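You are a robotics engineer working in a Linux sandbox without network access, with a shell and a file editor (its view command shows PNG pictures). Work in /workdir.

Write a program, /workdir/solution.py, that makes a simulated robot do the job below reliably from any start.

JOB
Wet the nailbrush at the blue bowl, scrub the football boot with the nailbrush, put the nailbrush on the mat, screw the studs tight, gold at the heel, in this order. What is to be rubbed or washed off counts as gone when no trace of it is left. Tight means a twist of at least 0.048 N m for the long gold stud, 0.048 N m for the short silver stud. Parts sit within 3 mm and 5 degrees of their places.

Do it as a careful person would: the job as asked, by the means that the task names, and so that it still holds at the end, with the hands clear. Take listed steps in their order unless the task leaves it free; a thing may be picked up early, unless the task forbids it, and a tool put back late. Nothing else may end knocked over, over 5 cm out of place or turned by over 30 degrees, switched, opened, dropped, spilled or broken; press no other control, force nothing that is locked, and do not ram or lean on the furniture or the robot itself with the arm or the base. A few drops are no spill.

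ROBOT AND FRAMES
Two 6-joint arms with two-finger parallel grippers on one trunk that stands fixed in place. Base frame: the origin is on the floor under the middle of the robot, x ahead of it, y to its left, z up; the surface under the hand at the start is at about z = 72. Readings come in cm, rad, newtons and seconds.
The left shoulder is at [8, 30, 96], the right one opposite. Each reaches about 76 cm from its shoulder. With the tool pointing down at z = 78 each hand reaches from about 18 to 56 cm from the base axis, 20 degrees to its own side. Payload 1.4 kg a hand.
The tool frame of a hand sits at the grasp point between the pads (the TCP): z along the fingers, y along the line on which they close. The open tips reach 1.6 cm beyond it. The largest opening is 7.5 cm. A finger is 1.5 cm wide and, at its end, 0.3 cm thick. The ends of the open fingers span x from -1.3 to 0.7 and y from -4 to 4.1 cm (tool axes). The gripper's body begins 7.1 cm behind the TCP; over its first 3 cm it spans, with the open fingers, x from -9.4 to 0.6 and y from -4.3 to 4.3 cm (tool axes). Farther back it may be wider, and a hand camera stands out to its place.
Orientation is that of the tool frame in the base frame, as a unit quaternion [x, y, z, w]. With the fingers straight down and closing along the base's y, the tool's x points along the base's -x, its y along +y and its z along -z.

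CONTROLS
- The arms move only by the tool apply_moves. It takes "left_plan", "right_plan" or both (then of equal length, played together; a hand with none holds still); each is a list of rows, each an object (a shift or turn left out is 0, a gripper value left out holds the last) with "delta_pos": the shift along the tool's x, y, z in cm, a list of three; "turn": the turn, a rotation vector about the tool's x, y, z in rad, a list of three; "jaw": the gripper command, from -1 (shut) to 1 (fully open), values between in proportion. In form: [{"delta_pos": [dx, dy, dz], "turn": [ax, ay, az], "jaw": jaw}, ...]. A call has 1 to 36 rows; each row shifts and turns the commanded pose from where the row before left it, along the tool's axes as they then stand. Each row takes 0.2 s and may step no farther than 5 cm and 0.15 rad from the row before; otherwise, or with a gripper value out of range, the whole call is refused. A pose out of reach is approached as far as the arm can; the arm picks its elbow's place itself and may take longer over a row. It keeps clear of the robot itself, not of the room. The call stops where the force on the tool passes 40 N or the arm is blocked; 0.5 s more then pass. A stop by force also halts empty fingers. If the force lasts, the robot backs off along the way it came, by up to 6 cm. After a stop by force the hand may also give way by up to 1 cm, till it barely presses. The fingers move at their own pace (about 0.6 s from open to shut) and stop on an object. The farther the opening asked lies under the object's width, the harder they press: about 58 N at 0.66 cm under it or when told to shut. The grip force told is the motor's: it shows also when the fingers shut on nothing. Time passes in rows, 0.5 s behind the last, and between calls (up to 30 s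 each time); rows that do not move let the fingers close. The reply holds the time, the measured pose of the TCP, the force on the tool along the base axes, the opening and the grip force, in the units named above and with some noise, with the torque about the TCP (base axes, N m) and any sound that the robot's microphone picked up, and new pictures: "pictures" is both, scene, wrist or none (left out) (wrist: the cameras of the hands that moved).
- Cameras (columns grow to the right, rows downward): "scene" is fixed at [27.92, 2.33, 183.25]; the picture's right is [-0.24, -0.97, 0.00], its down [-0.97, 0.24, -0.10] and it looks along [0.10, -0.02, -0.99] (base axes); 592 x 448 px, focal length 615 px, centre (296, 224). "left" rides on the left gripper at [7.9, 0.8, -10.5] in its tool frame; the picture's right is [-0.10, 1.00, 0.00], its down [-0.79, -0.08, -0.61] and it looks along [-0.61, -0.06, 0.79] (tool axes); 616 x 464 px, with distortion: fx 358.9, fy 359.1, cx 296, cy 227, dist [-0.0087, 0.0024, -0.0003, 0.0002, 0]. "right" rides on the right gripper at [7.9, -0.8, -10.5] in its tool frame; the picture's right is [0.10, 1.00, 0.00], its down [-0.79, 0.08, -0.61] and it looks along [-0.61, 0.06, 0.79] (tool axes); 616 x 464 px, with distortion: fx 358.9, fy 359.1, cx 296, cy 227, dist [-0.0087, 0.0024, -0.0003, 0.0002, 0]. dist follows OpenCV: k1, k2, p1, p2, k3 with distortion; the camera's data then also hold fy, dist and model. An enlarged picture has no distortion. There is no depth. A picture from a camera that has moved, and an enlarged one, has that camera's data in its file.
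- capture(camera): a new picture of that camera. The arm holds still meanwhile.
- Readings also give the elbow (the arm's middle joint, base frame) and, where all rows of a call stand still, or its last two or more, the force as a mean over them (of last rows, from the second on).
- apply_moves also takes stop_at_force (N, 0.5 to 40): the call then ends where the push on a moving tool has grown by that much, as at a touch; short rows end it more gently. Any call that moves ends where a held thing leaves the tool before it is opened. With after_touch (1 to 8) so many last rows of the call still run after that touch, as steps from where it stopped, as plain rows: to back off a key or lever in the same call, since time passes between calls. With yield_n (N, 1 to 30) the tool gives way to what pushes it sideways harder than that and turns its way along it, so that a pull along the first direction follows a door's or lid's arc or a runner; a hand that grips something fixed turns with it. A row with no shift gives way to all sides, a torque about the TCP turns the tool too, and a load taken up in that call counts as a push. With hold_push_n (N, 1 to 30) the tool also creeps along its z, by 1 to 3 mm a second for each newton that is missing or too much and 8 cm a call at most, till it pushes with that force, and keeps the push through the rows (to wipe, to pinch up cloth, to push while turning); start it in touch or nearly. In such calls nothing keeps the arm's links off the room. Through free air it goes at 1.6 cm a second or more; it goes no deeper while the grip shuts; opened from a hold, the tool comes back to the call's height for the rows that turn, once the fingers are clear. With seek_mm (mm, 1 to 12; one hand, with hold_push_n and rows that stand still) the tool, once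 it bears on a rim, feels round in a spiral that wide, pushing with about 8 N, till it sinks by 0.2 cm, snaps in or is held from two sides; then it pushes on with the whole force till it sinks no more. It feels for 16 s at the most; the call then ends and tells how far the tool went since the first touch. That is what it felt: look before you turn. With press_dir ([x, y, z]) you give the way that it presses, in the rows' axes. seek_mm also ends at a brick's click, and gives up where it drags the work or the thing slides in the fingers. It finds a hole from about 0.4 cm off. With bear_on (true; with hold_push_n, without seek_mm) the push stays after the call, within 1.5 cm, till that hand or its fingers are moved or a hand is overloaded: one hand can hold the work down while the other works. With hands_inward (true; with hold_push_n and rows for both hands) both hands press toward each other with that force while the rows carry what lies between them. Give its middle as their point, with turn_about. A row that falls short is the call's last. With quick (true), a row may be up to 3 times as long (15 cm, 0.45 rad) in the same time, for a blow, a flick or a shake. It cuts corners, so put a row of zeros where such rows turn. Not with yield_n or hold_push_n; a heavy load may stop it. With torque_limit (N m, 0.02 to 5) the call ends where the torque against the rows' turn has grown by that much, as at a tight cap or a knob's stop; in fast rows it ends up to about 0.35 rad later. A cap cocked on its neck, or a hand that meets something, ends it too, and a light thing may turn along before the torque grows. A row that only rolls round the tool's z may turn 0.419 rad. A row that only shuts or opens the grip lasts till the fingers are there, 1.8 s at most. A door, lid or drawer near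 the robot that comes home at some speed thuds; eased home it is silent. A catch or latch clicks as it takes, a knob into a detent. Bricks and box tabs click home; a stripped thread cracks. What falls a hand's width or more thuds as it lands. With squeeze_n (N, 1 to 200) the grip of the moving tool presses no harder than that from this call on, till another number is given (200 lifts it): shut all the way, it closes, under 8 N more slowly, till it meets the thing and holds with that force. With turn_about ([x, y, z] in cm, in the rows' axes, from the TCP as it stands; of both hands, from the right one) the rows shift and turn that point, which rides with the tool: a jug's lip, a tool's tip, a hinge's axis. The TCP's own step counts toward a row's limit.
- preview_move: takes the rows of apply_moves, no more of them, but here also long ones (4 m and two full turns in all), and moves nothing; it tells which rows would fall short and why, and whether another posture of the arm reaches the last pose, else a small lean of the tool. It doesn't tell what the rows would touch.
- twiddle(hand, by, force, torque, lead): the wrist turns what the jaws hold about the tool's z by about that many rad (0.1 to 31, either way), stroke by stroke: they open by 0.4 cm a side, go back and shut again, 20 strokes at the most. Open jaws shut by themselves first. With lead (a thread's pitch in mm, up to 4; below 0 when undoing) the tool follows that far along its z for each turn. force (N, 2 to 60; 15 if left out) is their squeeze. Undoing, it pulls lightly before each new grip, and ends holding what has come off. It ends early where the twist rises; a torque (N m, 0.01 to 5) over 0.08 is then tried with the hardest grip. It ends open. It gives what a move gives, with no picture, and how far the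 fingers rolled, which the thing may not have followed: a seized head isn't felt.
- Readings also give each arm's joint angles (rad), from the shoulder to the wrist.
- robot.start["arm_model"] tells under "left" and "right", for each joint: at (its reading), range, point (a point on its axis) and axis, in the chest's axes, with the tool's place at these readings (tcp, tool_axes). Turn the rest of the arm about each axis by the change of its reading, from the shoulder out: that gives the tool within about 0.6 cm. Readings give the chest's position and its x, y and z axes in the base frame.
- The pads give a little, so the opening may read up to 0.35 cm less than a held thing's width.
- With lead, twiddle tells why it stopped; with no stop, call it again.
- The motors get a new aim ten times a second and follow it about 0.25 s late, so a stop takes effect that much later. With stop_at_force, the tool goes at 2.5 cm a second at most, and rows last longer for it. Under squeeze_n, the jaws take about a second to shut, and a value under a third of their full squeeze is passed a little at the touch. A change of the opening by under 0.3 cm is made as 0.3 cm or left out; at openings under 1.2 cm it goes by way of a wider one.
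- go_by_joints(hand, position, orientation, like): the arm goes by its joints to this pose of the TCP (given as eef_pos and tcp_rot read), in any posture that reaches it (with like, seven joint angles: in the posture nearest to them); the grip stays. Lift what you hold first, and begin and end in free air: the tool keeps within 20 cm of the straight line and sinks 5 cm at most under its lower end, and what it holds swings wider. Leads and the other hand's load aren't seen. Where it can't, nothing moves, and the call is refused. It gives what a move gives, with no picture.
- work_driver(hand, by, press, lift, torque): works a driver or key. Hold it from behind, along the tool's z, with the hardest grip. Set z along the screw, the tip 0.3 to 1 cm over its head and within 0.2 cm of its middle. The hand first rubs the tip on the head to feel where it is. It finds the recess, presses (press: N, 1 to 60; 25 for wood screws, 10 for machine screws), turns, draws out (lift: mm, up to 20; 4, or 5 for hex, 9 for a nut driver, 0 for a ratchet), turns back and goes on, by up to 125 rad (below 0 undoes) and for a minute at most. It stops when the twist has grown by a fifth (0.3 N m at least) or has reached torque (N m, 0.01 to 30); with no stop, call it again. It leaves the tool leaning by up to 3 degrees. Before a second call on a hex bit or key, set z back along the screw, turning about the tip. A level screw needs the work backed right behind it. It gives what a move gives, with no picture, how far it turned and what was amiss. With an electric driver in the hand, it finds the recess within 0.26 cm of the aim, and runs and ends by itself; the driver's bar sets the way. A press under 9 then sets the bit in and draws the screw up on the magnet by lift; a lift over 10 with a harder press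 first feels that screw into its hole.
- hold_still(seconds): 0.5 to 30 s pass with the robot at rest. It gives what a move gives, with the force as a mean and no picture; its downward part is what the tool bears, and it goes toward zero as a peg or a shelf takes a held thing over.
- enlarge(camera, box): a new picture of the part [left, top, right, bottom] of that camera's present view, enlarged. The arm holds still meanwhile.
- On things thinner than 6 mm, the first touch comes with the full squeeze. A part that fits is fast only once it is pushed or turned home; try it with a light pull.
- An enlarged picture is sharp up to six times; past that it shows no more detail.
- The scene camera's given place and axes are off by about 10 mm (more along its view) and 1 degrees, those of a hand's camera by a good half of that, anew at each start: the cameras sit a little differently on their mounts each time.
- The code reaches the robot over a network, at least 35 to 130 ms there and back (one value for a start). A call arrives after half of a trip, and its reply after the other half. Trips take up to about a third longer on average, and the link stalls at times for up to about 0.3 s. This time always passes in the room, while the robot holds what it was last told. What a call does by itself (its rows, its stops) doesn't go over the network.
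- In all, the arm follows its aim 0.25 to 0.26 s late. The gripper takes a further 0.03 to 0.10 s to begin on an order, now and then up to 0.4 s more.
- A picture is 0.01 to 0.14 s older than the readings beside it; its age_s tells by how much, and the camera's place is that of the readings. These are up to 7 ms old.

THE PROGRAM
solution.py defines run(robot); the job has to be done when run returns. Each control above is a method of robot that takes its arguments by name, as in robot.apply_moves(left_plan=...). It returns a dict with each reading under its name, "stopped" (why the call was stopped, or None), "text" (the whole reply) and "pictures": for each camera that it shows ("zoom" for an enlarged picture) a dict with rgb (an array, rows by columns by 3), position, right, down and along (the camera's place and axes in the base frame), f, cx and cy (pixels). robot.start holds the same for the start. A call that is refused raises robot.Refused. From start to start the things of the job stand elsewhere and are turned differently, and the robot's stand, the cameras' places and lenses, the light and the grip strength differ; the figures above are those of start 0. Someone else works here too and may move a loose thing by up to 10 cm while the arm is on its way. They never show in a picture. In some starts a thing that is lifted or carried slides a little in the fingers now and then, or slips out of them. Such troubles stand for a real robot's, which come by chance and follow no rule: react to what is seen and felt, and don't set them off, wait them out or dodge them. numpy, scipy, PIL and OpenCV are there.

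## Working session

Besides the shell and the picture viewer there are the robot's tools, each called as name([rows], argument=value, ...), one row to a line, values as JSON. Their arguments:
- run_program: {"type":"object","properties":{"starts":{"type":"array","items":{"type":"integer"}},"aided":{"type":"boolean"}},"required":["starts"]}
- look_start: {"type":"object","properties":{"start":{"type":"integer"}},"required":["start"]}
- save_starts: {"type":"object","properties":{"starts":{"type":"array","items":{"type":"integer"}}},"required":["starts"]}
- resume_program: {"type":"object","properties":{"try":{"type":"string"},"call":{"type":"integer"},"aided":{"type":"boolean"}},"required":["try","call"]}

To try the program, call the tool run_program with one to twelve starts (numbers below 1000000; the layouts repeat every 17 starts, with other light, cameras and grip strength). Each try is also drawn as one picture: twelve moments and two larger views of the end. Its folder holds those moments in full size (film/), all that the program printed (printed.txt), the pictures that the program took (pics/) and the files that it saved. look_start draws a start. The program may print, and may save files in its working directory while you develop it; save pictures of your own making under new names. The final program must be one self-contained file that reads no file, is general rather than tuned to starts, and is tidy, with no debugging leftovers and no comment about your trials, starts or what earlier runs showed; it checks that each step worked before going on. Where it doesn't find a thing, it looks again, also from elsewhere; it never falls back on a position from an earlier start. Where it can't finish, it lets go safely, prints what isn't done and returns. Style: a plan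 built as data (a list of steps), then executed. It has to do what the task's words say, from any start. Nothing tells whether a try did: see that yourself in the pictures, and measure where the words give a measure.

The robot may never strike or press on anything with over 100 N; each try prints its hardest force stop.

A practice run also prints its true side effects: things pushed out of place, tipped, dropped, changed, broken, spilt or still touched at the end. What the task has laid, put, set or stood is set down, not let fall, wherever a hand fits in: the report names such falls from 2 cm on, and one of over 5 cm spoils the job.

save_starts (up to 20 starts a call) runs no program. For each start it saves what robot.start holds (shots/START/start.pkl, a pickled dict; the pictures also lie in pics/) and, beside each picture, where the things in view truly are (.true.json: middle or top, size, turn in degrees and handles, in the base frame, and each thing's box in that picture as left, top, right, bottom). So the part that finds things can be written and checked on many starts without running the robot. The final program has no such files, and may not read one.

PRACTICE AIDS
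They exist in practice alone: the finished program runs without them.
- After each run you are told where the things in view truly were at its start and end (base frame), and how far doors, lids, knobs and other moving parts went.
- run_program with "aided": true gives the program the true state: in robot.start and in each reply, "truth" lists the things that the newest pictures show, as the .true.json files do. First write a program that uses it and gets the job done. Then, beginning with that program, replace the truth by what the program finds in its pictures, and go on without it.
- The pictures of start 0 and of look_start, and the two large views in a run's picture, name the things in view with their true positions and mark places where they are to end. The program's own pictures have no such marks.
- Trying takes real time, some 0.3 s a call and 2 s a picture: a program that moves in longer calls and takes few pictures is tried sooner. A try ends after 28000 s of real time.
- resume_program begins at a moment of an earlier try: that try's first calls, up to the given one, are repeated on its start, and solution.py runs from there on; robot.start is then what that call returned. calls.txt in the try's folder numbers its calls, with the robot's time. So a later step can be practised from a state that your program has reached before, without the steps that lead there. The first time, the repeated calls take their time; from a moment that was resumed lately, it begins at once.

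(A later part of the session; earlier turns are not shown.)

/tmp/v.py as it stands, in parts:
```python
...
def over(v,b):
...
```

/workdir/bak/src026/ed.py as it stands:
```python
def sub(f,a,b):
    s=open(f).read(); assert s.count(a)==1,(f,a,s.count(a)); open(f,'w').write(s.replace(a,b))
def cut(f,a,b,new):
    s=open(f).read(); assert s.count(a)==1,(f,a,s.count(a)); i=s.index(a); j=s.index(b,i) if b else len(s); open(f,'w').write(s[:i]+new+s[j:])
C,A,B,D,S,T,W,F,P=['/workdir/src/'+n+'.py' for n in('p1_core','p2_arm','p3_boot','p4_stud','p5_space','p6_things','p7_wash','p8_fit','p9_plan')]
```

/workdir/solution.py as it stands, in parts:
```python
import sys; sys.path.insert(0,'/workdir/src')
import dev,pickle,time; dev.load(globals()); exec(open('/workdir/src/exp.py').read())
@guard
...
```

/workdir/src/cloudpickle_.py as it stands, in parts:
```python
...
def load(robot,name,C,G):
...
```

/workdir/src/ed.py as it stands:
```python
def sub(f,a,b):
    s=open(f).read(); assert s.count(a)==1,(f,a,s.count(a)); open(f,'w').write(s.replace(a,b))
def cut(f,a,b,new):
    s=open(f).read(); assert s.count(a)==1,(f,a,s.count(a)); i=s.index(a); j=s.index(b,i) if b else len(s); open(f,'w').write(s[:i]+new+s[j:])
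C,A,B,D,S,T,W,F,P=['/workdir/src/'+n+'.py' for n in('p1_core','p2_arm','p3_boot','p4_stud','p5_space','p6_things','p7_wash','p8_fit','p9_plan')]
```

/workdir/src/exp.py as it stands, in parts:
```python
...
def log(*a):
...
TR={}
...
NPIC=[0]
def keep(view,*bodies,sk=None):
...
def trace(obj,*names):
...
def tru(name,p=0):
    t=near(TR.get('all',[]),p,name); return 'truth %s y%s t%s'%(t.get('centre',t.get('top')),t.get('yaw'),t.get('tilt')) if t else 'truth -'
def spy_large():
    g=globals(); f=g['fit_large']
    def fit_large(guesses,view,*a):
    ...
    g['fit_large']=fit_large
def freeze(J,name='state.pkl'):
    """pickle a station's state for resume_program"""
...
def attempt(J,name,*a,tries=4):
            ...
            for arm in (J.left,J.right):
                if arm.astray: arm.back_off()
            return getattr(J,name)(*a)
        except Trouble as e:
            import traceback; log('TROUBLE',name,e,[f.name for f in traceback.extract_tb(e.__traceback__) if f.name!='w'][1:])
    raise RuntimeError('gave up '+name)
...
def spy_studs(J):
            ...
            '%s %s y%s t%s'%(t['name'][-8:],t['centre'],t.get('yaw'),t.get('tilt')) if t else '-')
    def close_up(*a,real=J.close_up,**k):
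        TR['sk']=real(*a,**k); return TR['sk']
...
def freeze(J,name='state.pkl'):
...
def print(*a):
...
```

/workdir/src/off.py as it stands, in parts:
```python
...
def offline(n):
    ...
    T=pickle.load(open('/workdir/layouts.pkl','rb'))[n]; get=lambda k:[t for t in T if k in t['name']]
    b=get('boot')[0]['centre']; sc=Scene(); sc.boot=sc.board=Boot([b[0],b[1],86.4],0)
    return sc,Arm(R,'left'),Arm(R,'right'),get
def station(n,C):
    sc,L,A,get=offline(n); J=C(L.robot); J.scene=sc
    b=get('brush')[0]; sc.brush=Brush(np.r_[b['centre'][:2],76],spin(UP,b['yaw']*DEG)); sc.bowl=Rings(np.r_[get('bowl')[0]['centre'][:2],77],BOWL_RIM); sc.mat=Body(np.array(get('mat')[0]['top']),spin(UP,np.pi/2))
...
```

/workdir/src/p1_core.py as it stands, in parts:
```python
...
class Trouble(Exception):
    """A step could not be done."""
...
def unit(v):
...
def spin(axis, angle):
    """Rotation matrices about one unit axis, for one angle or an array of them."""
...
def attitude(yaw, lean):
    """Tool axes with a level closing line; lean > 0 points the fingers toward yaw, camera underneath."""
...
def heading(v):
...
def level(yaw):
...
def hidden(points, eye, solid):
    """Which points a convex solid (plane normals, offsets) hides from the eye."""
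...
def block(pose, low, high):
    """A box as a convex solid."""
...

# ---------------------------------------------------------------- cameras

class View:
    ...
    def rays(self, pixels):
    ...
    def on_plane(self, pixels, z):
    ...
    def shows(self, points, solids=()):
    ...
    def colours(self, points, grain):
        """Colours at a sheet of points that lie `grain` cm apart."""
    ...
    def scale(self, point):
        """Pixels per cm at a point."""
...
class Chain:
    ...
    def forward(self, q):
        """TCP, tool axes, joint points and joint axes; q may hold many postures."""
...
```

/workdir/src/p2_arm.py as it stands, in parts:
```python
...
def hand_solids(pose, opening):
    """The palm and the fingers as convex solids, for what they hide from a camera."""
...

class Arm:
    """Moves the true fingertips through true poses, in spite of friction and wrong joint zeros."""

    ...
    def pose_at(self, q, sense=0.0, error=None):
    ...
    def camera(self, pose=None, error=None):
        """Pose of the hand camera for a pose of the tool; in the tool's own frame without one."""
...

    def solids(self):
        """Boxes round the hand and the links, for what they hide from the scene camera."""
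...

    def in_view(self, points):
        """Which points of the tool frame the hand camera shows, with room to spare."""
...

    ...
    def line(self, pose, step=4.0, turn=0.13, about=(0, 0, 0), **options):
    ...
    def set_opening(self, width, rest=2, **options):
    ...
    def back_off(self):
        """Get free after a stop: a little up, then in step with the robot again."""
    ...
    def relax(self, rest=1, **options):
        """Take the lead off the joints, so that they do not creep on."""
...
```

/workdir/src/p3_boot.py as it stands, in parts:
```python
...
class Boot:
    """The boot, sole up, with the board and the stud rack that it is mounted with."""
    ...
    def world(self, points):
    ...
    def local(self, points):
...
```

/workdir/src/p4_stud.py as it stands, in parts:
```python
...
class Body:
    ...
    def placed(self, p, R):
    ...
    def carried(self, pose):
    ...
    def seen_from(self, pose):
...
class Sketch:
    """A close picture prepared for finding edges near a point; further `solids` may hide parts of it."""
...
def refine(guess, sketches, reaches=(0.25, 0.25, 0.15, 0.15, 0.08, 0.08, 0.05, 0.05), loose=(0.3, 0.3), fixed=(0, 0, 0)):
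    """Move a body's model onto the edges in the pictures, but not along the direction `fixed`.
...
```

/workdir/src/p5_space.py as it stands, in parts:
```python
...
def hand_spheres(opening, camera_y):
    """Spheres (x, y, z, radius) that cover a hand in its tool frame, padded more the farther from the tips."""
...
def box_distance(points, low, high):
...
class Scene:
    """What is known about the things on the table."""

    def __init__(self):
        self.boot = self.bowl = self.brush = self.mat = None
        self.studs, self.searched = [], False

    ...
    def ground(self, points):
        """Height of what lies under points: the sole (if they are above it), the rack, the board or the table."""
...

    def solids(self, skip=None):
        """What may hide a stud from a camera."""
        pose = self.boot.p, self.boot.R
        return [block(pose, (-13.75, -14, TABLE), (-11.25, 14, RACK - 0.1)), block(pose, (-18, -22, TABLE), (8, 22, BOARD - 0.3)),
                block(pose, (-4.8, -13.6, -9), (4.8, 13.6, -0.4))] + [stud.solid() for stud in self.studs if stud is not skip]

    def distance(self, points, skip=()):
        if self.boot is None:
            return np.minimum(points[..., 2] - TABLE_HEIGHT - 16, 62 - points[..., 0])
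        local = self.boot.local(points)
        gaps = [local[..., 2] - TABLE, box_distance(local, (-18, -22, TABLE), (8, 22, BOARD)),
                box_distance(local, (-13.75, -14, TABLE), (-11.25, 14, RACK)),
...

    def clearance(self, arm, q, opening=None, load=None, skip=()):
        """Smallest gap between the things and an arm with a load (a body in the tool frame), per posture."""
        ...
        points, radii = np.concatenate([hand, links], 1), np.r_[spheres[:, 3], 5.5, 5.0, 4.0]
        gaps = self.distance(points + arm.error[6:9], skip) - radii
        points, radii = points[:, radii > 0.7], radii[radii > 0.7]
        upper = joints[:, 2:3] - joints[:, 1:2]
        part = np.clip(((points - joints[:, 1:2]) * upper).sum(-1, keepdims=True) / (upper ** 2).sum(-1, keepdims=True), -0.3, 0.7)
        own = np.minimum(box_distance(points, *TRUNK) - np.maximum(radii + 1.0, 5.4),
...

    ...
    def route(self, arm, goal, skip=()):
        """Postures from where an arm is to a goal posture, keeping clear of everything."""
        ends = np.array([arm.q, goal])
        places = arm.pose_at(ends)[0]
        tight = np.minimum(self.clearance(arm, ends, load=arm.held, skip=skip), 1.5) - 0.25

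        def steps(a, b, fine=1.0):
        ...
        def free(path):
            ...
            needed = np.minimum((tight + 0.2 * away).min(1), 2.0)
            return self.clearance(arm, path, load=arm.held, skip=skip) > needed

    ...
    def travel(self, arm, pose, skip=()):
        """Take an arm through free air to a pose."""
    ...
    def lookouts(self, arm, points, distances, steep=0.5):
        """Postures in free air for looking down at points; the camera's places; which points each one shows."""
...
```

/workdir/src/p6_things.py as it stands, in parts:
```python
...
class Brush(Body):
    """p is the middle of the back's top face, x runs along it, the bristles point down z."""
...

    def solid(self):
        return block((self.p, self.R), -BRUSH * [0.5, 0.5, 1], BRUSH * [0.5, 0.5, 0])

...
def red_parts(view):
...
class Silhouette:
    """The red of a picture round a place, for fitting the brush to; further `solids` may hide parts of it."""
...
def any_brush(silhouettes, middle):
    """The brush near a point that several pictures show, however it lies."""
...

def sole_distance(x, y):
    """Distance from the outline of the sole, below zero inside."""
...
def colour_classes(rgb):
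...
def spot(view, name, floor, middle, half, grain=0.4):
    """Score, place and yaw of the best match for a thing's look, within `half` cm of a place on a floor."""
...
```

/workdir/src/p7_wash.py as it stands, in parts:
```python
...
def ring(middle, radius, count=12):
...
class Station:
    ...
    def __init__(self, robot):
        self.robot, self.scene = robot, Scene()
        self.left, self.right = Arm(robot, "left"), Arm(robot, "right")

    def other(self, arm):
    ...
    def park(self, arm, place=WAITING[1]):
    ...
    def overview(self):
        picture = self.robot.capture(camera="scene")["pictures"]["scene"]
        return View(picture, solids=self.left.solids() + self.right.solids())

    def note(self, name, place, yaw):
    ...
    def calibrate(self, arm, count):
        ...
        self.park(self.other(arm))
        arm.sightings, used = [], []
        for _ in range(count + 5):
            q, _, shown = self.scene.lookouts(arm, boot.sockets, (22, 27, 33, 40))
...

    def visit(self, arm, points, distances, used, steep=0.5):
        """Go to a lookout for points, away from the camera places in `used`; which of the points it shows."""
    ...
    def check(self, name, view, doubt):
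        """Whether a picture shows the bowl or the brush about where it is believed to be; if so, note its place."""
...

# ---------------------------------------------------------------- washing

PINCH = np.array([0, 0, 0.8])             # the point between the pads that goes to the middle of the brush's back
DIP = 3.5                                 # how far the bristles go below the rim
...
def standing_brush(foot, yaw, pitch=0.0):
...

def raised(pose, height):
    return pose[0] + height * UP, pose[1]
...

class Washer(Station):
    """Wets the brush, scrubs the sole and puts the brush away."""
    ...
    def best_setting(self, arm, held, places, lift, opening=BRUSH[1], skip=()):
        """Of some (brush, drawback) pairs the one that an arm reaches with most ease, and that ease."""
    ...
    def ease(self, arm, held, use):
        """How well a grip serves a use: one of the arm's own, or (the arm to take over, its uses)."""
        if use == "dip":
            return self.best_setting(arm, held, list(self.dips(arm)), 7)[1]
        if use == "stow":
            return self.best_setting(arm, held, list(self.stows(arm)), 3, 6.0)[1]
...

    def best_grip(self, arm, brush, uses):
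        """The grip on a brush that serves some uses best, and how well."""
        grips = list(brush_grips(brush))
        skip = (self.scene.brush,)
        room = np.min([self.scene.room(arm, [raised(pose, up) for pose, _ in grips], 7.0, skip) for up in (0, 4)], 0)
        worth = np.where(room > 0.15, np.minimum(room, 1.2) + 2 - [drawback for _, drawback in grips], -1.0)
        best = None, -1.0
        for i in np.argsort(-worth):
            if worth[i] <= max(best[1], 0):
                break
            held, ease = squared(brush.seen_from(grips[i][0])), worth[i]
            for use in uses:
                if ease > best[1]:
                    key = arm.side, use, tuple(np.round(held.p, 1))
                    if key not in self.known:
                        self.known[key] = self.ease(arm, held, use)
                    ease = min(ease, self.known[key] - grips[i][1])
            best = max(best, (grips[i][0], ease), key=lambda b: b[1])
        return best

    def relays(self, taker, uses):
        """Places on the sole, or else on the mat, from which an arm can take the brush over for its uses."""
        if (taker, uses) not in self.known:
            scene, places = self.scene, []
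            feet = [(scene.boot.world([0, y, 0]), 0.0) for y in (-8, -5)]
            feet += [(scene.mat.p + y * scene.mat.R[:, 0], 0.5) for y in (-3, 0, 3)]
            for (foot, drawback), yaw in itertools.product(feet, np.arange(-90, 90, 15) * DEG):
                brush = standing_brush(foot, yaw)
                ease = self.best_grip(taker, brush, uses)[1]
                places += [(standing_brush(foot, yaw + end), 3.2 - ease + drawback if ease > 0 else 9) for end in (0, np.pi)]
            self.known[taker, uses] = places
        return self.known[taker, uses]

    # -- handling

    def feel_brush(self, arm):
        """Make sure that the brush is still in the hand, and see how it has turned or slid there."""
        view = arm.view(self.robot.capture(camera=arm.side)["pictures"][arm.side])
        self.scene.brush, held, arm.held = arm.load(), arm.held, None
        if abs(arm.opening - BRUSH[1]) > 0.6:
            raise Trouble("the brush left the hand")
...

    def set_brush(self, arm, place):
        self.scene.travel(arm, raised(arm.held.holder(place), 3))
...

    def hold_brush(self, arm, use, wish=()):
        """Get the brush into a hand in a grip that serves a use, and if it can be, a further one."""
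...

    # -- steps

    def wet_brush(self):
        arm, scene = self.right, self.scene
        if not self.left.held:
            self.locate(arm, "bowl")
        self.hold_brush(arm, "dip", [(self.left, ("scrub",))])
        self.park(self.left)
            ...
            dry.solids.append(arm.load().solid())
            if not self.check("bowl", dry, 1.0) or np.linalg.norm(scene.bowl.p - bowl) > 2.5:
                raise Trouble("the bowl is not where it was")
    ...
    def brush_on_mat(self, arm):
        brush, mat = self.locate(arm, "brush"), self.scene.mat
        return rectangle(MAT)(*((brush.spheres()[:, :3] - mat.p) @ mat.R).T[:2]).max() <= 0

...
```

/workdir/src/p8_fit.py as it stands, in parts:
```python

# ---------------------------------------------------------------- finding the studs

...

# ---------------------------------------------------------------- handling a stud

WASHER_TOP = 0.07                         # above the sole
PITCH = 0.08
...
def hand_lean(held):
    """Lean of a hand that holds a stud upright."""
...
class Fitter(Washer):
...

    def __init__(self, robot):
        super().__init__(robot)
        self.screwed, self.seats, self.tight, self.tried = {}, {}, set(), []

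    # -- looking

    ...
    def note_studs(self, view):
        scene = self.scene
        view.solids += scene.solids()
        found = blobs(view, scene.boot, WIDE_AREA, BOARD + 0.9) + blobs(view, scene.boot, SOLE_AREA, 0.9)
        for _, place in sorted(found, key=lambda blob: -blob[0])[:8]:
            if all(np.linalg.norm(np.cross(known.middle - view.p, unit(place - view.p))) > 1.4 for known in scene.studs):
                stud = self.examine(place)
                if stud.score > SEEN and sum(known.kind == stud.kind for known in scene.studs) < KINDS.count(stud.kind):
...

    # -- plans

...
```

View /workdir/v/a.png

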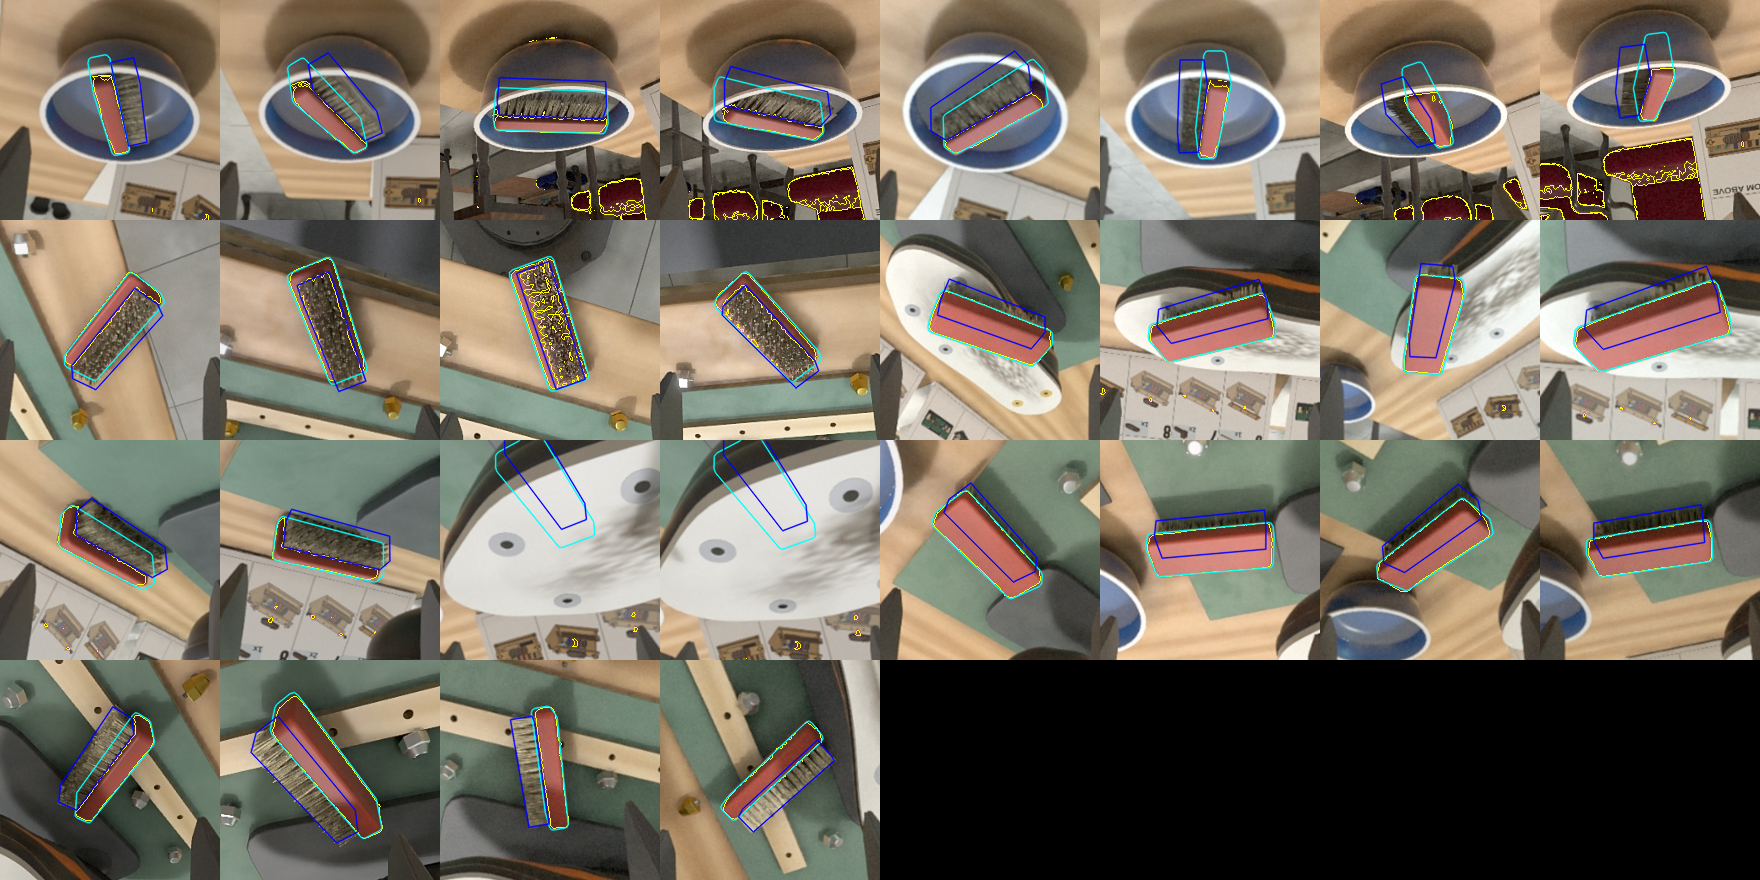

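```bash
cd /workdir; cat > /tmp/e.py <<'EOF'
exec(open('/workdir/src/ed.py').read())
# split the files
w,f=open(W).read(),open(F).read()
i=w.index('\n\n# ---------------------------------------------------------------- washing')
j=f.index('\n\n# ---------------------------------------------------------------- handling a stud')
a=f.index('    def __init__(self, robot):'); b=f.index('    # -- plans')
look=w[:i]+f[:j]+'''

class Surveyor(Station):
    """Finds the studs with the left hand's camera."""

    def __init__(self, robot):
        super().__init__(robot)
        self.screwed, self.seats = {}, {}

'''+f[f.index('    def close_up'):b].rstrip('\n')+'\n'
L='/workdir/src/p7_look.py'; open(L,'w').write(look); open(W,'w').write(w[i:])
open(F,'w').write(f[j:a]+'''    def __init__(self, robot):
        super().__init__(robot)
        self.tight, self.tried = set(), []

'''+f[b:])
sub('/workdir/src/ed.py',"'p9_plan')]","'p9_plan')]\nL='/workdir/src/p7_look.py'")
sub(W,'class Washer(Station):','class Washer(Surveyor):')

# arm solids
sub(A,'''class Arm:''','''def wrist_solids(pose):
    return [block(pose, (-9.6, -5, -19), (1, 5, -9)), block(pose, (0, -2.5, -14), (10, 2.5, -9))]


class Arm:''')
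cut(A,'    def solids(self):','    def in_view','''    def solids(self, pad=0.0):
        """The hand and the links as convex solids."""
        joints = self.chain.forward(self.q + self.error[:6])[2] + self.error[6:9]
        solids = hand_solids(self.pose(), self.opening) + wrist_solids(self.pose())
        for a, b in zip(joints[1:4], joints[2:5]):
            R = Rotation.align_vectors([unit(b - a)], [UP])[0].as_matrix()
            solids.append(block((a, R), (-4, -4, -3), (4, 4, np.linalg.norm(b - a) + 3)))
        return [(normals, offsets + pad) for normals, offsets in solids]

''')
sub(C,'''# ---------------------------------------------------------------- cameras''','''def solid_distance(points, solids):
    """About how far points lie outside the nearest of some convex solids."""
    return np.min([((points @ normals.T - offsets) / np.linalg.norm(normals, axis=1)).max(-1) for normals, offsets in solids], 0)


def crossing(eyes, places):
    """The point nearest to the lines of sight from some eyes to some places, and near the places."""
    across = [np.eye(3) - 0.999 * np.outer(ray, ray) for ray in unit(np.subtract(places, eyes))]
    return np.linalg.solve(sum(across), sum(a @ place for a, place in zip(across, places)))


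# ---------------------------------------------------------------- cameras''')

# scene
sub(S,'''    def __init__(self):
        self.boot = self.bowl = self.brush = self.mat = None
''','''    def __init__(self, arms):
        self.arms = arms
        self.boot = self.bowl = self.brush = self.mat = None
''')
sub(S,'''    def solids(self, skip=None):
        """What may hide a stud from a camera."""
        pose = self.boot.p, self.boot.R
        return [block(pose, (-13.75, -14, TABLE), (-11.25, 14, RACK - 0.1)), block(pose, (-18, -22, TABLE), (8, 22, BOARD - 0.3)),
                block(pose, (-4.8, -13.6, -9), (4.8, 13.6, -0.4))] + [stud.solid() for stud in self.studs if stud is not skip]
''','''    def solids(self, skip=None):
        """What may hide a stud from a camera."""
        pose = self.boot.p, self.boot.R
        return [block(pose, (-13.75, -14, TABLE), (-11.25, 14, RACK - 0.1)), block(pose, (-18, -22, TABLE), (8, 22, BOARD - 0.3)),
                block(pose, (-4.8, -13.6, -9), (4.8, 13.6, -0.4))] + [stud.solid() for stud in self.studs if stud is not skip]

    def screens(self):
        """What may hide the brush from a camera: the boot and the bowl's wall."""
        wall = [block((self.bowl.p, R), (6.2, -1.8, -BOWL_HEIGHT), (6.85, 1.8, 0)) for R in spin(UP, np.arange(12) * 30 * DEG)]
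        return self.solids()[2:] + wall
''')
sub(S,"    def clearance(self, arm, q, opening=None, load=None, skip=()):","    def clearance(self, arm, q, opening=None, load=None, skip=(), solids=()):")
sub(S,'''        gaps = self.distance(points + arm.error[6:9], skip) - radii
''','''        gaps = self.distance(points + arm.error[6:9], skip) - radii
        if solids:
            gaps = np.minimum(gaps, solid_distance(points + arm.error[6:9], solids) - radii)
''')
sub(S,'''        ends = np.array([arm.q, goal])
        places = arm.pose_at(ends)[0]
        tight = np.minimum(self.clearance(arm, ends, load=arm.held, skip=skip), 1.5) - 0.25
''','''        ends, other = np.array([arm.q, goal]), self.arms[arm is self.arms[0]]
        places = arm.pose_at(ends)[0]
        solids = other.solids() + ([other.load().solid()] if other.held else [])
        tight = np.minimum(self.clearance(arm, ends, None, arm.held, skip, solids), 1.5) - 0.25
''')
sub(S,"return self.clearance(arm, path, load=arm.held, skip=skip) > needed","return self.clearance(arm, path, None, arm.held, skip, solids) > needed")

# things
sub(T,'''def sole_distance(x, y):''','''def lying_level(brush):
    """A brush laid on the face that is nearest to the ground, and which of its axes is then upright."""
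    upright = abs(brush.R[2]) == abs(brush.R[2]).max()
    R = Rotation.align_vectors([UP * np.sign(brush.R[2] @ upright)], [brush.R @ upright])[0].as_matrix() @ brush.R
    return brush.placed(brush.middle - R @ brush.CENTRE, R), upright


def red_spot(view, scene, near, radius):
    """Where the largest red patch near a place on the table lies, or None."""
    _, _, stats, middles = cv2.connectedComponentsWithStats(red_parts(view).astype(np.uint8))
    spots = []
    for pixels, middle in zip(stats[1:, 4], middles[1:]):
        if pixels > 40 and view.rays(middle)[2] < -0.2:
            place = view.on_plane(middle, scene.boot.p[2] + 2.5)
            if view.p[2] < place[2] or sole_distance(*scene.boot.local(place)[:2]) > 1:
                place = view.on_plane(middle, scene.table + 2.5)
            area = pixels / view.scale(place) ** 2
            if 4 < area < 120 and box_distance(scene.boot.local(place), *TABLE_AREA) < 7 and np.linalg.norm((place - near)[:2]) < radius:
                spots.append((area, place))
    return max(spots, key=lambda spot: spot[0], default=(0, None))[1]


def bowl_colours(view, bowl):
    """Whether the far side of a bowl's rim has blue inside and none outside."""
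    around = level(heading(bowl.p - view.p) + np.linspace(-1.5, 1.5, 30))
    points = bowl.p + np.array([5.9 * around - 0.7 * UP, 7.7 * around])
    inside, outside = colour_classes(view.colours(points, 0.2))["blue"][:, view.shows(points[0]) & view.shows(points[1])]
    return (inside & ~outside).sum() >= 0.5 * len(inside)


def sole_distance(x, y):''')

# station
sub(L,'''        self.robot, self.scene = robot, Scene()
        self.left, self.right = Arm(robot, "left"), Arm(robot, "right")
''','''        self.robot, self.left, self.right = robot, Arm(robot, "left"), Arm(robot, "right")
        self.scene = Scene((self.left, self.right))
''')
sub(L,"solids=self.left.solids() + self.right.solids())","solids=self.left.solids(1.0) + self.right.solids(1.0))")
sub(L,'''        arm.sightings, used = [], []
''','''        self.scene.studs, self.scene.searched = [], False
        arm.sightings, used = [], []
''')
cut(L,'    def visit(self','# ---------------------------------------------------------------- finding the studs','''    def visit(self, arm, points, distances, used, steep=0.5, screens=()):
        """Go to a lookout for points, away from the camera places in `used`; which of the points it shows."""
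        q, eyes, shown = self.scene.lookouts(arm, points, distances, steep)
        worth = (shown * (1 - unit(points - eyes[:, None])[..., 2])).mean(1) - 0.03 * np.linalg.norm(q - arm.q, axis=1)
        for eye in used:
            worth -= 0.6 * np.exp(-np.linalg.norm(eyes - eye, axis=1) / 10)
        for solid in screens:
            worth -= hidden(eyes, points.mean(0), solid)
        if arm.held:
            hands = arm.pose_at(q)[0]
            worth -= 0.012 * (hands[:, 2] - self.scene.ground(hands))
        used.append(eyes[worth.argmax()])
        self.scene.travel(arm, arm.pose_at(q[worth.argmax()]))
        return shown[worth.argmax()]

    def locate(self, arm, name):
        """Find the bowl or the mat anew with a hand camera."""
        scene = self.scene
        self.park(self.other(arm))
        near = getattr(scene, name).p
        for radius in (7, 14, 22):
            points, used = np.vstack([ring(near, radius), ring(near, radius / 2, 6)]), []
            for _ in range(2):
                shown = self.visit(arm, points, (19 + radius, 26 + radius), used)
                points = points if shown.all() else points[~shown]
                view = arm.look()
                score, place, yaw = spot(view, name, scene.table, near, radius + 5)
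                if score > 0.5:
                    self.note(name, place, yaw)
                    if name == "mat" or self.see_bowl(view, 1.2) or score > 0.75:
                        return
            self.park(arm)
            score, place, _ = spot(self.overview(), name, scene.table, *WORK_AREA)
            near = place if score > 0.5 else near
        raise Trouble(f"the {name} was not found")

    def see_bowl(self, view, doubt):
        """Whether a picture shows the bowl about where it is believed to be; if so, note its place."""
        guess = self.scene.bowl
        sketch = Sketch(view, guess.p)
        fits = [refine(guess.placed(place, guess.R), [sketch], (0.8, 0.5, 0.5, 0.3, 0.3, 0.2, 0.2), ((0.3, 0.3, 0.03), (0.002, 0.002, 0.2)))
                for place in (guess.p, *ring(guess.p, doubt, 6))]
        fits = [seen for seen in fits if seen.score > 0.28 and abs(seen.p[2] - guess.p[2]) < 0.9 and bowl_colours(view, seen)]
        self.scene.bowl = max(fits, key=lambda seen: seen.score, default=guess)
        return bool(fits)

    def find_brush(self, arm):
        """Find the brush anew, however it lies, in pictures from two places or more."""
        scene, near = self.scene, self.scene.brush.middle
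        self.park(self.other(arm))
        arm.set_opening(FULL_OPENING)
        for radius in (9, 14, 22):
            views, places, used = [], [], []
            for attempt in range(4):
                wide = 7 if views else radius
                self.visit(arm, np.vstack([ring(near, wide), ring(near, wide / 2, 6)]), (19 + wide, 26 + wide), used, 0.5, scene.screens()[:1])
                view = arm.look()
                place = red_spot(view, scene, near, wide + 12)
                if place is None and attempt and not views:
                    break
                if place is not None:
                    views, places = views + [view], places + [place]
                    near = crossing([view.p for view in views], places)
                if len(views) > 1 and self.make_out_brush(views, near):
                    return
            self.park(arm)
            place = red_spot(self.overview(), scene, near, 99)
            near = near if place is None else place
        raise Trouble("the brush was not found")

    def make_out_brush(self, views, near):
        """Whether pictures agree on the brush near a place; if so, note how it lies."""
        silhouettes = [Silhouette(view, near, self.scene.screens()) for view in views]
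        free = any_brush(silhouettes, near)
        flat, upright = lying_level(free)
        flat = fit_brush(flat, silhouettes, np.r_[[0.5] * 3, 0.2 * upright])
        brush = flat if flat.score > free.score - 0.035 else free
        if brush.score > 0.5:
            self.scene.brush = brush
        return brush.score > 0.5

    def see_brush(self, arm):
        """Whether a new picture shows the brush about where it is believed to be; if so, note its place."""
        guess, upright = self.scene.brush, lying_level(self.scene.brush)[1]
        silhouette = Silhouette(arm.look(), guess.middle, self.scene.screens() + self.other(arm).solids())
        seen = fit_brush(guess, [silhouette], np.r_[np.where(upright, 0.1, 0.4), np.where(upright, 0.1, 0.008)])
        if seen.score > min(0.6, 0.65 * guess.score or 1):
            self.scene.brush = seen
        return self.scene.brush is seen


''')
sub(L,'''            if all(np.linalg.norm(np.cross(known.middle - view.p, unit(place - view.p))) > 1.4 for known in scene.studs):
''','''            if all(np.linalg.norm(np.cross(known.middle - view.p, unit(place - view.p))) > 1.4 for known in scene.studs):
''')
sub(L,"        view.solids += scene.solids()\n        found","        view.solids += scene.solids() + ([scene.brush.solid(0.7)] if scene.brush else [])\n        found")
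sub(T,'''    def solid(self):
        return block((self.p, self.R), -BRUSH * [0.5, 0.5, 1], BRUSH * [0.5, 0.5, 0])''','''    def solid(self, pad=0.0):
        return block((self.p, self.R), -BRUSH * [0.5, 0.5, 1] - pad, BRUSH * [0.5, 0.5, 0] + pad)''')

# washer
cut(W,'def raised(pose, height):','class Washer','''def raised(pose, height, up=UP):
    return pose[0] + height * up, pose[1]


def brush_grips(brush):
    """Tool poses that take a brush from above, each with its drawback: across its back, or from back to bristles."""
    if abs(brush.R[2, 1]) > abs(brush.axis[2]):
        up, centre, rises = brush.R[:, 1], brush.p - BRUSH[2] / 2 * brush.axis, (0.2, 0.7)
    else:
        up, centre, rises = brush.axis, brush.middle, (-0.15,) if brush.axis[2] > 0 else (0.2, 0.6)
    up = up * np.sign(up[2])
    for end, lean, shift, rise in itertools.product((1, -1), np.arange(-10, 61, 5) * DEG, (0, -1.5, -3), rises):
        along = end * brush.R[:, 0]
        R = np.array([along, np.cross(up, along), up]).T @ attitude(0, lean)
        yield (centre + rise * up + shift * along - R @ PINCH, R), -0.25 * shift + 1.2 * max(0, abs(lean - 0.65) - 0.15) + rise - rises[0]


def squared(held):
    """A brush in the tool's frame as the shut jaws leave it; held across its back, with its x pointing away from the wrist."""
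    across = np.array([0, 1.0, 0])
    if abs(held.axis[1]) > 0.7:
        along, axis = unit(held.R[:, 0] * (1 - across)), across * np.sign(held.axis[1])
        return held.placed(held.p * (1 - across) + BRUSH[2] / 2 * axis, np.array([along, np.cross(axis, along), axis]).T)
    axis = unit(held.axis * (1 - across))
    return held.placed(held.p * (1 - across), np.array([np.cross(across, axis), across, axis]).T)


def usable(held):
    """Whether a brush is held with its bristles free and away from the hand."""
    return held.axis[2] < -0.1


def firm(held):
    """Whether the pads still cover enough of the brush's back."""
    return (PINCH - held.middle) @ held.axis < 0.4


''')
sub(W,'''        """How well a grip serves a use: one of the arm's own, or (the arm to take over, its uses)."""
''','''        """How well a grip serves a use: one of the arm's own, or (the arm to take over, its uses)."""
        if use == "pass":
            return self.best_pass(arm, held)[0]
''')
cut(W,'    def best_grip(self','    def relays','''    def best_grip(self, arm, brush, uses):
        """The grip (pose and opening) on a brush that serves some uses best, and how well."""
        grips, best = list(brush_grips(brush)), (None, -1.0)
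        for opening in (FULL_OPENING, 5.4):
            room = np.min([self.scene.room(arm, [raised(pose, up) for pose, _ in grips], min(opening, 7.0), (self.scene.brush,))
                           for up in (0, 2, 4)], 0)
            worth = np.where(room > 0.15, np.minimum(room, 1.2) + 2 - [drawback for _, drawback in grips], -1.0)
            for i in np.argsort(-worth):
                if worth[i] <= max(best[1], 0):
                    break
                held, ease = squared(brush.seen_from(grips[i][0])), worth[i]
                for use in uses if usable(held) else ["pass"]:
                    if ease > best[1]:
                        key = arm.side, use, *np.round(np.r_[held.p, held.axis], 1)
                        if key not in self.known:
                            self.known[key] = self.ease(arm, held, use)
                        ease = min(ease, self.known[key] - grips[i][1])
                best = max(best, ((grips[i][0], opening), ease), key=lambda b: b[1])
            if best[1] > 0:
                break
        return best

    def best_pass(self, giver, held):
        """How the other hand best takes a brush over in the air: the ease, the brush there, and the brush in that hand."""
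        taker, scene, model = self.other(giver), self.scene, standing_brush(np.zeros(3), 0.0)
        giving, spheres = held.holder(model), np.vstack([hand_spheres(width, taker.mount[0][1]) for width in (BRUSH[1], 6.5)])
        solids = hand_solids(giving, BRUSH[1]) + hand_solids(giving, 5.5) + wrist_solids(giving)
        grips = []
        for (p, R), drawback in brush_grips(model):
            gap = min((solid_distance(p + up * UP + spheres[:, :3] @ R.T, solids) - spheres[:, 3]).min() for up in (0, 3))
            grips += [((p, R), min(gap, 1.2) + 2 - drawback)] if gap > 0.4 else []
        angles = np.arange(-180, 180, 22.5) * DEG
        turns = (spin(UP, angles)[:, None, None] @ spin((0, 1, 0), [-0.5, 0, 0.5])[:, None] @ spin((1, 0, 0), angles)).reshape(-1, 3, 3)
        places = scene.boot.world(list(itertools.product((-15, -7, 1), (-30, -22, -14, -6), (-3, 3, 9))))
        places, turns = np.repeat(places, len(turns), 0), np.tile(turns, (len(places), 1, 1))

        def postures(arm, pose, chosen):
            return arm.joints(places[chosen] + turns[chosen] @ pose[0], turns[chosen] @ pose[1])

        def roomy(arm, poses, chosen):
            for pose in poses:
                chosen = chosen[arm.chain.margin(postures(arm, pose, chosen)) > 0.06]
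            return chosen

        best = -1.0, None, None
        reached = roomy(giver, (giving, raised(giving, -6, giving[1][:, 2])), np.arange(len(places)))
        for grip, worth in sorted(grips, key=lambda grip: -grip[1])[:12:2]:
            chosen = roomy(taker, (grip, raised(grip, 4)), reached) if worth > best[0] else []
            if len(chosen):
                chosen = chosen[np.argsort(places[chosen, 2], kind="stable")][::1 + len(chosen) // 200]
                mine, theirs = postures(giver, giving, chosen), postures(taker, grip, chosen)
                links = giver.chain.forward(mine)[2][:, 2:, None] - taker.chain.forward(theirs)[2][:, None, 2:]
                room = np.min([scene.clearance(giver, mine, 5.5, held, (scene.brush,)) - 2, scene.clearance(taker, theirs, 6.5, None, (scene.brush,)) - 2,
                               np.linalg.norm(links, axis=3).min((1, 2)) - 20], 0)
                margin = np.minimum(giver.chain.margin(mine), taker.chain.margin(theirs))
                ease = np.where(room > 0, worth - 0.04 * (places[chosen, 2] - scene.table - 11) - 3 * np.clip(0.2 - margin, 0, 1), -1.0)
                i = chosen[ease.argmax()]
                best = max(best, (ease.max(), model.carried((places[i], turns[i])), model.seen_from(grip)), key=lambda b: b[0])
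        return best

''')
cut(W,'    def feel_brush(self','    def set_brush','''    def lost_brush(self, arm):
        """Whether the brush has left a hand; if so, take it to lie below and get the hand out of the way."""
        if not isinstance(arm.held, Brush) or abs(arm.opening - BRUSH[1]) < 0.6:
            return False
        brush, arm.held, self.scene.searched = arm.load(), None, False
        self.scene.brush = standing_brush(np.r_[brush.middle[:2], self.scene.ground(brush.middle)], heading(brush.R[:, 0]))
        arm.set_opening(5.4)
        arm.rise(np.clip(self.scene.brush.p[2] + 6 - arm.pose()[0][2], 0.5, 6))
        return True

    def feel_brush(self, arm):
        """Make sure that the brush is still in the hand, and see how it has turned or slid there; the picture."""
        view = arm.view(self.robot.capture(camera=arm.side)["pictures"][arm.side])
        if self.lost_brush(arm):
            raise Trouble("the brush left the hand")
        (p, R), guess, closing = arm.pose(), arm.load(), abs(arm.held.R[1]) > 0.7
        silhouettes = [Silhouette(view, guess.middle, radius=12)]
        seen, slid = (fit_brush(guess, silhouettes, np.r_[np.where(closing, 0.02, slide), np.where(closing, 0.1, 0.003)], p + R @ PINCH)
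                      for slide in (0.005, 0.3))
        seen = slid if slid.score > seen.score + 0.02 else seen
        self.scene.brush, arm.held = None, squared(seen.seen_from(arm.pose())) if seen.score > 0.5 else arm.held
        return view

    def grasp_brush(self, arm, pose, opening, up=UP):
        """Come down on the brush along a direction, and shut the jaws on it."""
        scene, held = self.scene, self.scene.brush.seen_from(pose)
        arm.set_opening(opening)
        scene.travel(arm, raised(pose, 4, up))
        for height in (0.8, 0):
            if not self.see_brush(arm) or np.linalg.norm(held.holder(scene.brush)[0] - pose[0]) > 2.5:
                raise Trouble("the brush is not where it was")
            arm.line(raised(held.holder(scene.brush), height, up), step=1.2)
        self.see_brush(arm)
        arm.set_opening(0, rest=6, squeeze_n=60)
        if abs(arm.opening - BRUSH[1]) > 0.6:
            arm.set_opening(opening, rest=4)
            arm.line(raised(arm.pose(), 4, up), step=1.2)
            raise Trouble("the jaws missed the brush")
        arm.held, scene.brush = squared(scene.brush.seen_from(arm.pose())), None

    def take_brush(self, arm, grip):
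        self.grasp_brush(arm, *grip)
        arm.rise(3)
        self.feel_brush(arm)

    def pass_brush(self, giver):
        """Have the other hand take a brush that is held the wrong way round."""
        taker, scene = self.other(giver), self.scene
        _, brush, held = self.best_pass(giver, giver.held)
        if brush is None:
            raise Trouble("the brush cannot be passed from hand to hand")
        self.park(taker)
        scene.travel(giver, giver.held.holder(brush))
        giver.relax()
        self.feel_brush(giver)
        scene.brush = giver.load()
        self.grasp_brush(taker, held.holder(scene.brush), 6.5, scene.brush.axis)
        giver.held = None
        giver.set_opening(5.5, rest=4)
        giver.line(raised(giver.pose(), -6, giver.pose()[1][:, 2]), step=1.2)
        self.park(giver)

''')
cut(W,'    def hold_brush(self','    # -- steps','''    def pick_brush(self, choices):
        """Find the brush and take it by the first of some choices that can be had: a hand, and lists of uses for its grip."""
        scene = self.scene

        def choose():
            for hand, wanted in choices:
                grips = [self.best_grip(hand, scene.brush, uses) for uses in wanted]
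                grip, ease = grips[0] if grips[0][1] > max(0, grips[-1][1] - 0.6) else grips[-1]
                if ease > 0:
                    return hand, grip
            return (self.left if scene.brush.p[1] > 0 else self.right), None

        looker = choose()[0]
        self.find_brush(looker)
        if not scene.searched and scene.brush.p[2] < scene.boot.p[2] and box_distance(scene.boot.local(scene.brush.middle), *STUD_AREA) < 5:
            self.survey()
            looker = None
        hand, grip = choose()
        if hand is not looker:
            self.find_brush(hand)
            hand, grip = choose()
        if grip is None:
            raise Trouble("the brush cannot be taken")
        self.park(self.other(hand))
        self.take_brush(hand, grip)

    def hold_brush(self, arm, use, wish=()):
        """Get the brush into a hand in a grip that serves a use, and if it can be, a further one."""
        other, options, relay = self.other(arm), [(use, *wish), (use,)], [((arm, (use,)),)]
        for _ in range(8):
            holder = arm if arm.held else other if other.held else None
            if holder is None:
                self.pick_brush([(arm, options), (other, relay), (arm, relay)])
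                continue
            self.feel_brush(holder)
            if not usable(holder.held):
                self.pass_brush(holder)
                continue
            if holder is arm and firm(arm.held) and self.ease(arm, arm.held, use) > 0:
                return
            choices = [self.best_setting(holder, holder.held, self.relays(arm, uses), 3, 6.0) for uses in options]
            place, ease = choices[0] if choices[0][1] > choices[1][1] - 0.6 else choices[1]
            if ease <= 0:
                raise Trouble("there is no place to pass the brush on")
            self.park(self.other(holder))
            self.set_brush(holder, place)
        raise Trouble("no grip on the brush will serve")

''')
sub(W,'''        if not self.left.held:
            self.locate(arm, "bowl")
''','''        if not self.left.held:
            self.locate(arm, "bowl")
''')
sub(W,'self.check("bowl", dry, 1.0)','self.see_bowl(dry, 1.0)')
sub(W,'''        brush, mat = self.locate(arm, "brush"), self.scene.mat
''','''        self.find_brush(arm)
        brush, mat = self.scene.brush, self.scene.mat
''')
sub(P,'''                arm.back_off()

    def attempt''','''                arm.back_off()
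            self.lost_brush(arm)

    def attempt''')
X='/workdir/src/exp.py'
cut(X,'def spy_large():','def freeze(J','''def over(v,b):
    im=(255*(v.rgb/255)**.7).astype(np.uint8).copy(); m=red_parts(v).astype(np.uint8)
    cv2.drawContours(im,cv2.findContours(m,cv2.RETR_LIST,cv2.CHAIN_APPROX_NONE)[0],-1,(255,255,0),1)
    for H,c in((BACK_HULL,(0,255,255)),(BRISTLE_HULL,(0,0,255))):
        cv2.polylines(im,[cv2.convexHull((16*v.pixels(b.p+H@b.R.T).clip(-2000,2000)).astype(np.int32))],True,c,1,cv2.LINE_AA,4)
    NPIC[0]+=1; cv2.imwrite('fit%03d.jpg'%NPIC[0],im[...,::-1]); return NPIC[0]
def spy_large(J):
    g=globals(); f=g['fit_brush']
    def fit_brush(guess,sils,*a,**k):
        b=f(guess,sils,*a,**k); TR['fit']=TR.get('fit',[])[-1:]+[b]; TR['view']=sils[-1].view; return b
    g['fit_brush']=fit_brush
    def tell(tag,b,*more):
        log('   '+tag,over(TR['view'],b),'/'.join('%.2f'%x.score for x in TR['fit']),(b.p-1.85*b.axis+TR.get('off',0)).round(1),'y%.0f t%.1f'%(heading(b.R[:,0])/DEG,b.tilt/DEG),*more,tru('brush')); TR['fit']=[]
    def make_out_brush(*a,real=J.make_out_brush):
        r=real(*a); tell('found %s'%r,J.scene.brush); return r
    def see_brush(arm,real=J.see_brush):
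        r=real(arm); tell('brush %s'%r,TR['fit'][-1]); return r
    def feel_brush(arm,real=J.feel_brush):
        r=real(arm); tell('held',arm.load(),'in',arm.held.middle.round(1),'lean %.0f'%(hand_lean(arm.held)/DEG),'o%.2f'%arm.opening); return r
    def see_bowl(view,d,real=J.see_bowl):
        r=real(view,d); b=J.scene.bowl; log('   bowl',r,keep(view,b),'%.2f'%b.score,(b.p+TR.get('off',0)).round(1),tru('bowl')); return r
    for w in (make_out_brush,see_brush,feel_brush,see_bowl): setattr(J,w.__name__,w)
''')
sub(X,"spy_large()\n    trace(J,'locate','take_brush',","spy_large(J)\n    trace(J,'locate','find_brush','pass_brush','take_brush',")
sub('/workdir/src/off.py',"sc=Scene(); sc.boot=sc.board=Boot([b[0],b[1],86.4],0)\n    return sc,Arm(R,'left'),Arm(R,'right'),get","sc=Scene((Arm(R,'left'),Arm(R,'right'))); sc.boot=Boot([b[0],b[1],86.4],0)\n    return sc,*sc.arms,get")
sub('/workdir/src/off.py',"J=C(L.robot); J.scene=sc","J=C(L.robot); J.scene=sc; J.left,J.right=L,A")
EOF
python3 /tmp/e.py; cat src/cloudpickle_.py; cat > /tmp/v3.py <<'EOF'
exec(open('/workdir/src/off.py').read())
for n in (0,2,9,15):
    J,get=station(n,Worker); sc=J.scene; sc.searched=True
    for name,p,z in (('mat',sc.mat.p,1.9),('bowl',sc.bowl.p-5*UP,3.1),('studs',sc.boot.world([-20,5,TABLE]),1.9),('sole',sc.boot.p,1.9)):
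        for roll in (90,180):
            out=[]; t0=time.time()
            for yaw in (0,60,120):
                R=spin(UP,yaw*DEG)@spin((1,0,0),roll*DEG); sc.brush=b=Brush(p+z*UP+1.85*R[:,2],R)
                for arm in (J.right,J.left):
                    g,e=J.best_grip(arm,b,('dip',)); out.append('%s%.1f%s'%(arm.side[0],e,'n' if g and g[1]<6 else ''))
            print(n,name,roll,*out,'%.0fs'%(time.time()-t0),flush=True)
EOF
timeout 550 python3 /tmp/v3.py
```

```text
import pickle,io,numpy as np
KINDS=('Arm','Chain','View','Boot','Body','Rings','Stud','Brush','Scene')
def dump(J,name,G):
    table=[];ids={}
    def enc(o):
        if type(o).__name__ in KINDS:
            if id(o) not in ids:
                ids[id(o)]=len(table); table.append(None)
                table[ids[id(o)]]=(type(o).__name__,{k:enc(v) for k,v in o.__dict__.items() if k not in('robot','reply') and not callable(v)})
            return ('@',ids[id(o)])
        if isinstance(o,list): return [enc(x) for x in o]
        if isinstance(o,dict): return {k:enc(v) for k,v in o.items()}
        return o
    top={k:enc(v) for k,v in J.__dict__.items() if k not in('robot','known','debug') and not callable(v)}
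    pickle.dump((table,top),open(name,'wb'))
def load(robot,name,C,G):
    table,top=pickle.load(open(name,'rb')); objs=[G[k].__new__(G[k]) for k,_ in table]
    def dec(o):
        if isinstance(o,tuple) and len(o)==2 and isinstance(o[0],str) and o[0]=='@': return objs[o[1]]
        if isinstance(o,list): return [dec(x) for x in o]
        if isinstance(o,dict): return {k:dec(v) for k,v in o.items()}
        return o
    for x,(k,d) in zip(objs,table):
        x.__dict__.update(dec(d))
        if k=='Arm': x.robot=robot; x.reply=robot.start if robot else None
    J=C.__new__(C); J.__dict__.update(dec(top)); J.robot=robot; J.known={}; return J
0 mat 90 r2.1 l-1.0 r2.1 l-1.0 r2.1 l2.1 15s
0 mat 180 r1.7 l-1.0 r1.7 l-1.0 r1.7 l1.7 10s
0 bowl 90 r1.9 l-1.0 r1.9 l-1.0 r2.0 l-1.0 0s
0 bowl 180 r1.7 l-1.0 r1.7 l-1.0 r1.7 l-1.0 0s
0 studs 90 r1.2 l1.6 r2.0 l2.0 r2.0 l1.7 3s
0 studs 180 r1.1 l1.3 r1.4n l1.3n r-1.0 l1.1n 2s
0 sole 90 r2.1 l2.1 r2.1 l-1.0 r-1.0 l2.1 8s
0 sole 180 r1.4 l1.6 r1.5 l-1.0 r-1.0 l1.6 3s
2 mat 90 r2.1 l2.1 r2.1 l-1.0 r2.1 l2.1 17s
2 mat 180 r2.0 l2.0 r2.0 l-1.0 r2.0 l2.0 7s
2 bowl 90 r1.4n l-1.0 r-1.0 l-1.0 r-1.0 l-1.0 0s
2 bowl 180 r-1.0 l-1.0 r-1.0 l-1.0 r-1.0 l-1.0 0s
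2 studs 90 r-1.0 l2.1 r2.0 l2.0 r-1.0 l2.0 2s
2 studs 180 r-1.0 l1.8 r1.4n l1.3n r-1.0 l1.4n 1s
2 sole 90 r-1.0 l2.1 r-1.0 l2.0 r-1.0 l2.1 2s
2 sole 180 r-1.0 l1.8 r-1.0 l1.6 r-1.0 l1.8 1s
9 mat 90 r2.1 l1.5 r2.1 l-1.0 r2.1 l2.1 13s
9 mat 180 r2.0 l-1.0 r2.0 l-1.0 r2.0 l1.8 6s
9 bowl 90 r1.9 l-1.0 r1.4n l-1.0 r-1.0 l-1.0 0s
9 bowl 180 r1.8 l-1.0 r-1.0 l-1.0 r-1.0 l-1.0 0s
9 studs 90 r2.1 l2.1 r2.0 l2.0 r-1.0 l2.0 5s
9 studs 180 r1.6 l1.8 r1.4n l1.4n r-1.0 l1.4n 2s
9 sole 90 r-1.0 l2.1 r2.0 l-1.0 r-1.0 l2.1 3s
9 sole 180 r-1.0 l1.8 r1.5 l-1.0 r-1.0 l1.7 1s
15 mat 90 r1.2 l1.6 r2.0 l2.1 r2.1 l2.1 18s
15 mat 180 r1.4 l1.5 r1.8 l1.8 r1.8 l1.8 15s
15 bowl 90 r2.0 l-1.0 r2.0 l-1.0 r2.0 l1.4n 0s
15 bowl 180 r1.8 l-1.0 r1.8 l-1.0 r1.8 l-1.0 0s
15 studs 90 r-1.0 l-1.0 r-1.0 l1.6 r2.0 l1.8 0s
15 studs 180 r-1.0 l-1.0 r-1.0 l-1.0 r-1.0 l0.5n 0s
15 sole 90 r1.5 l2.1 r2.1 l2.1 r-1.0 l2.1 12s
15 sole 180 r1.3 l1.6 r1.4 l1.6 r-1.0 l1.6 3s
```

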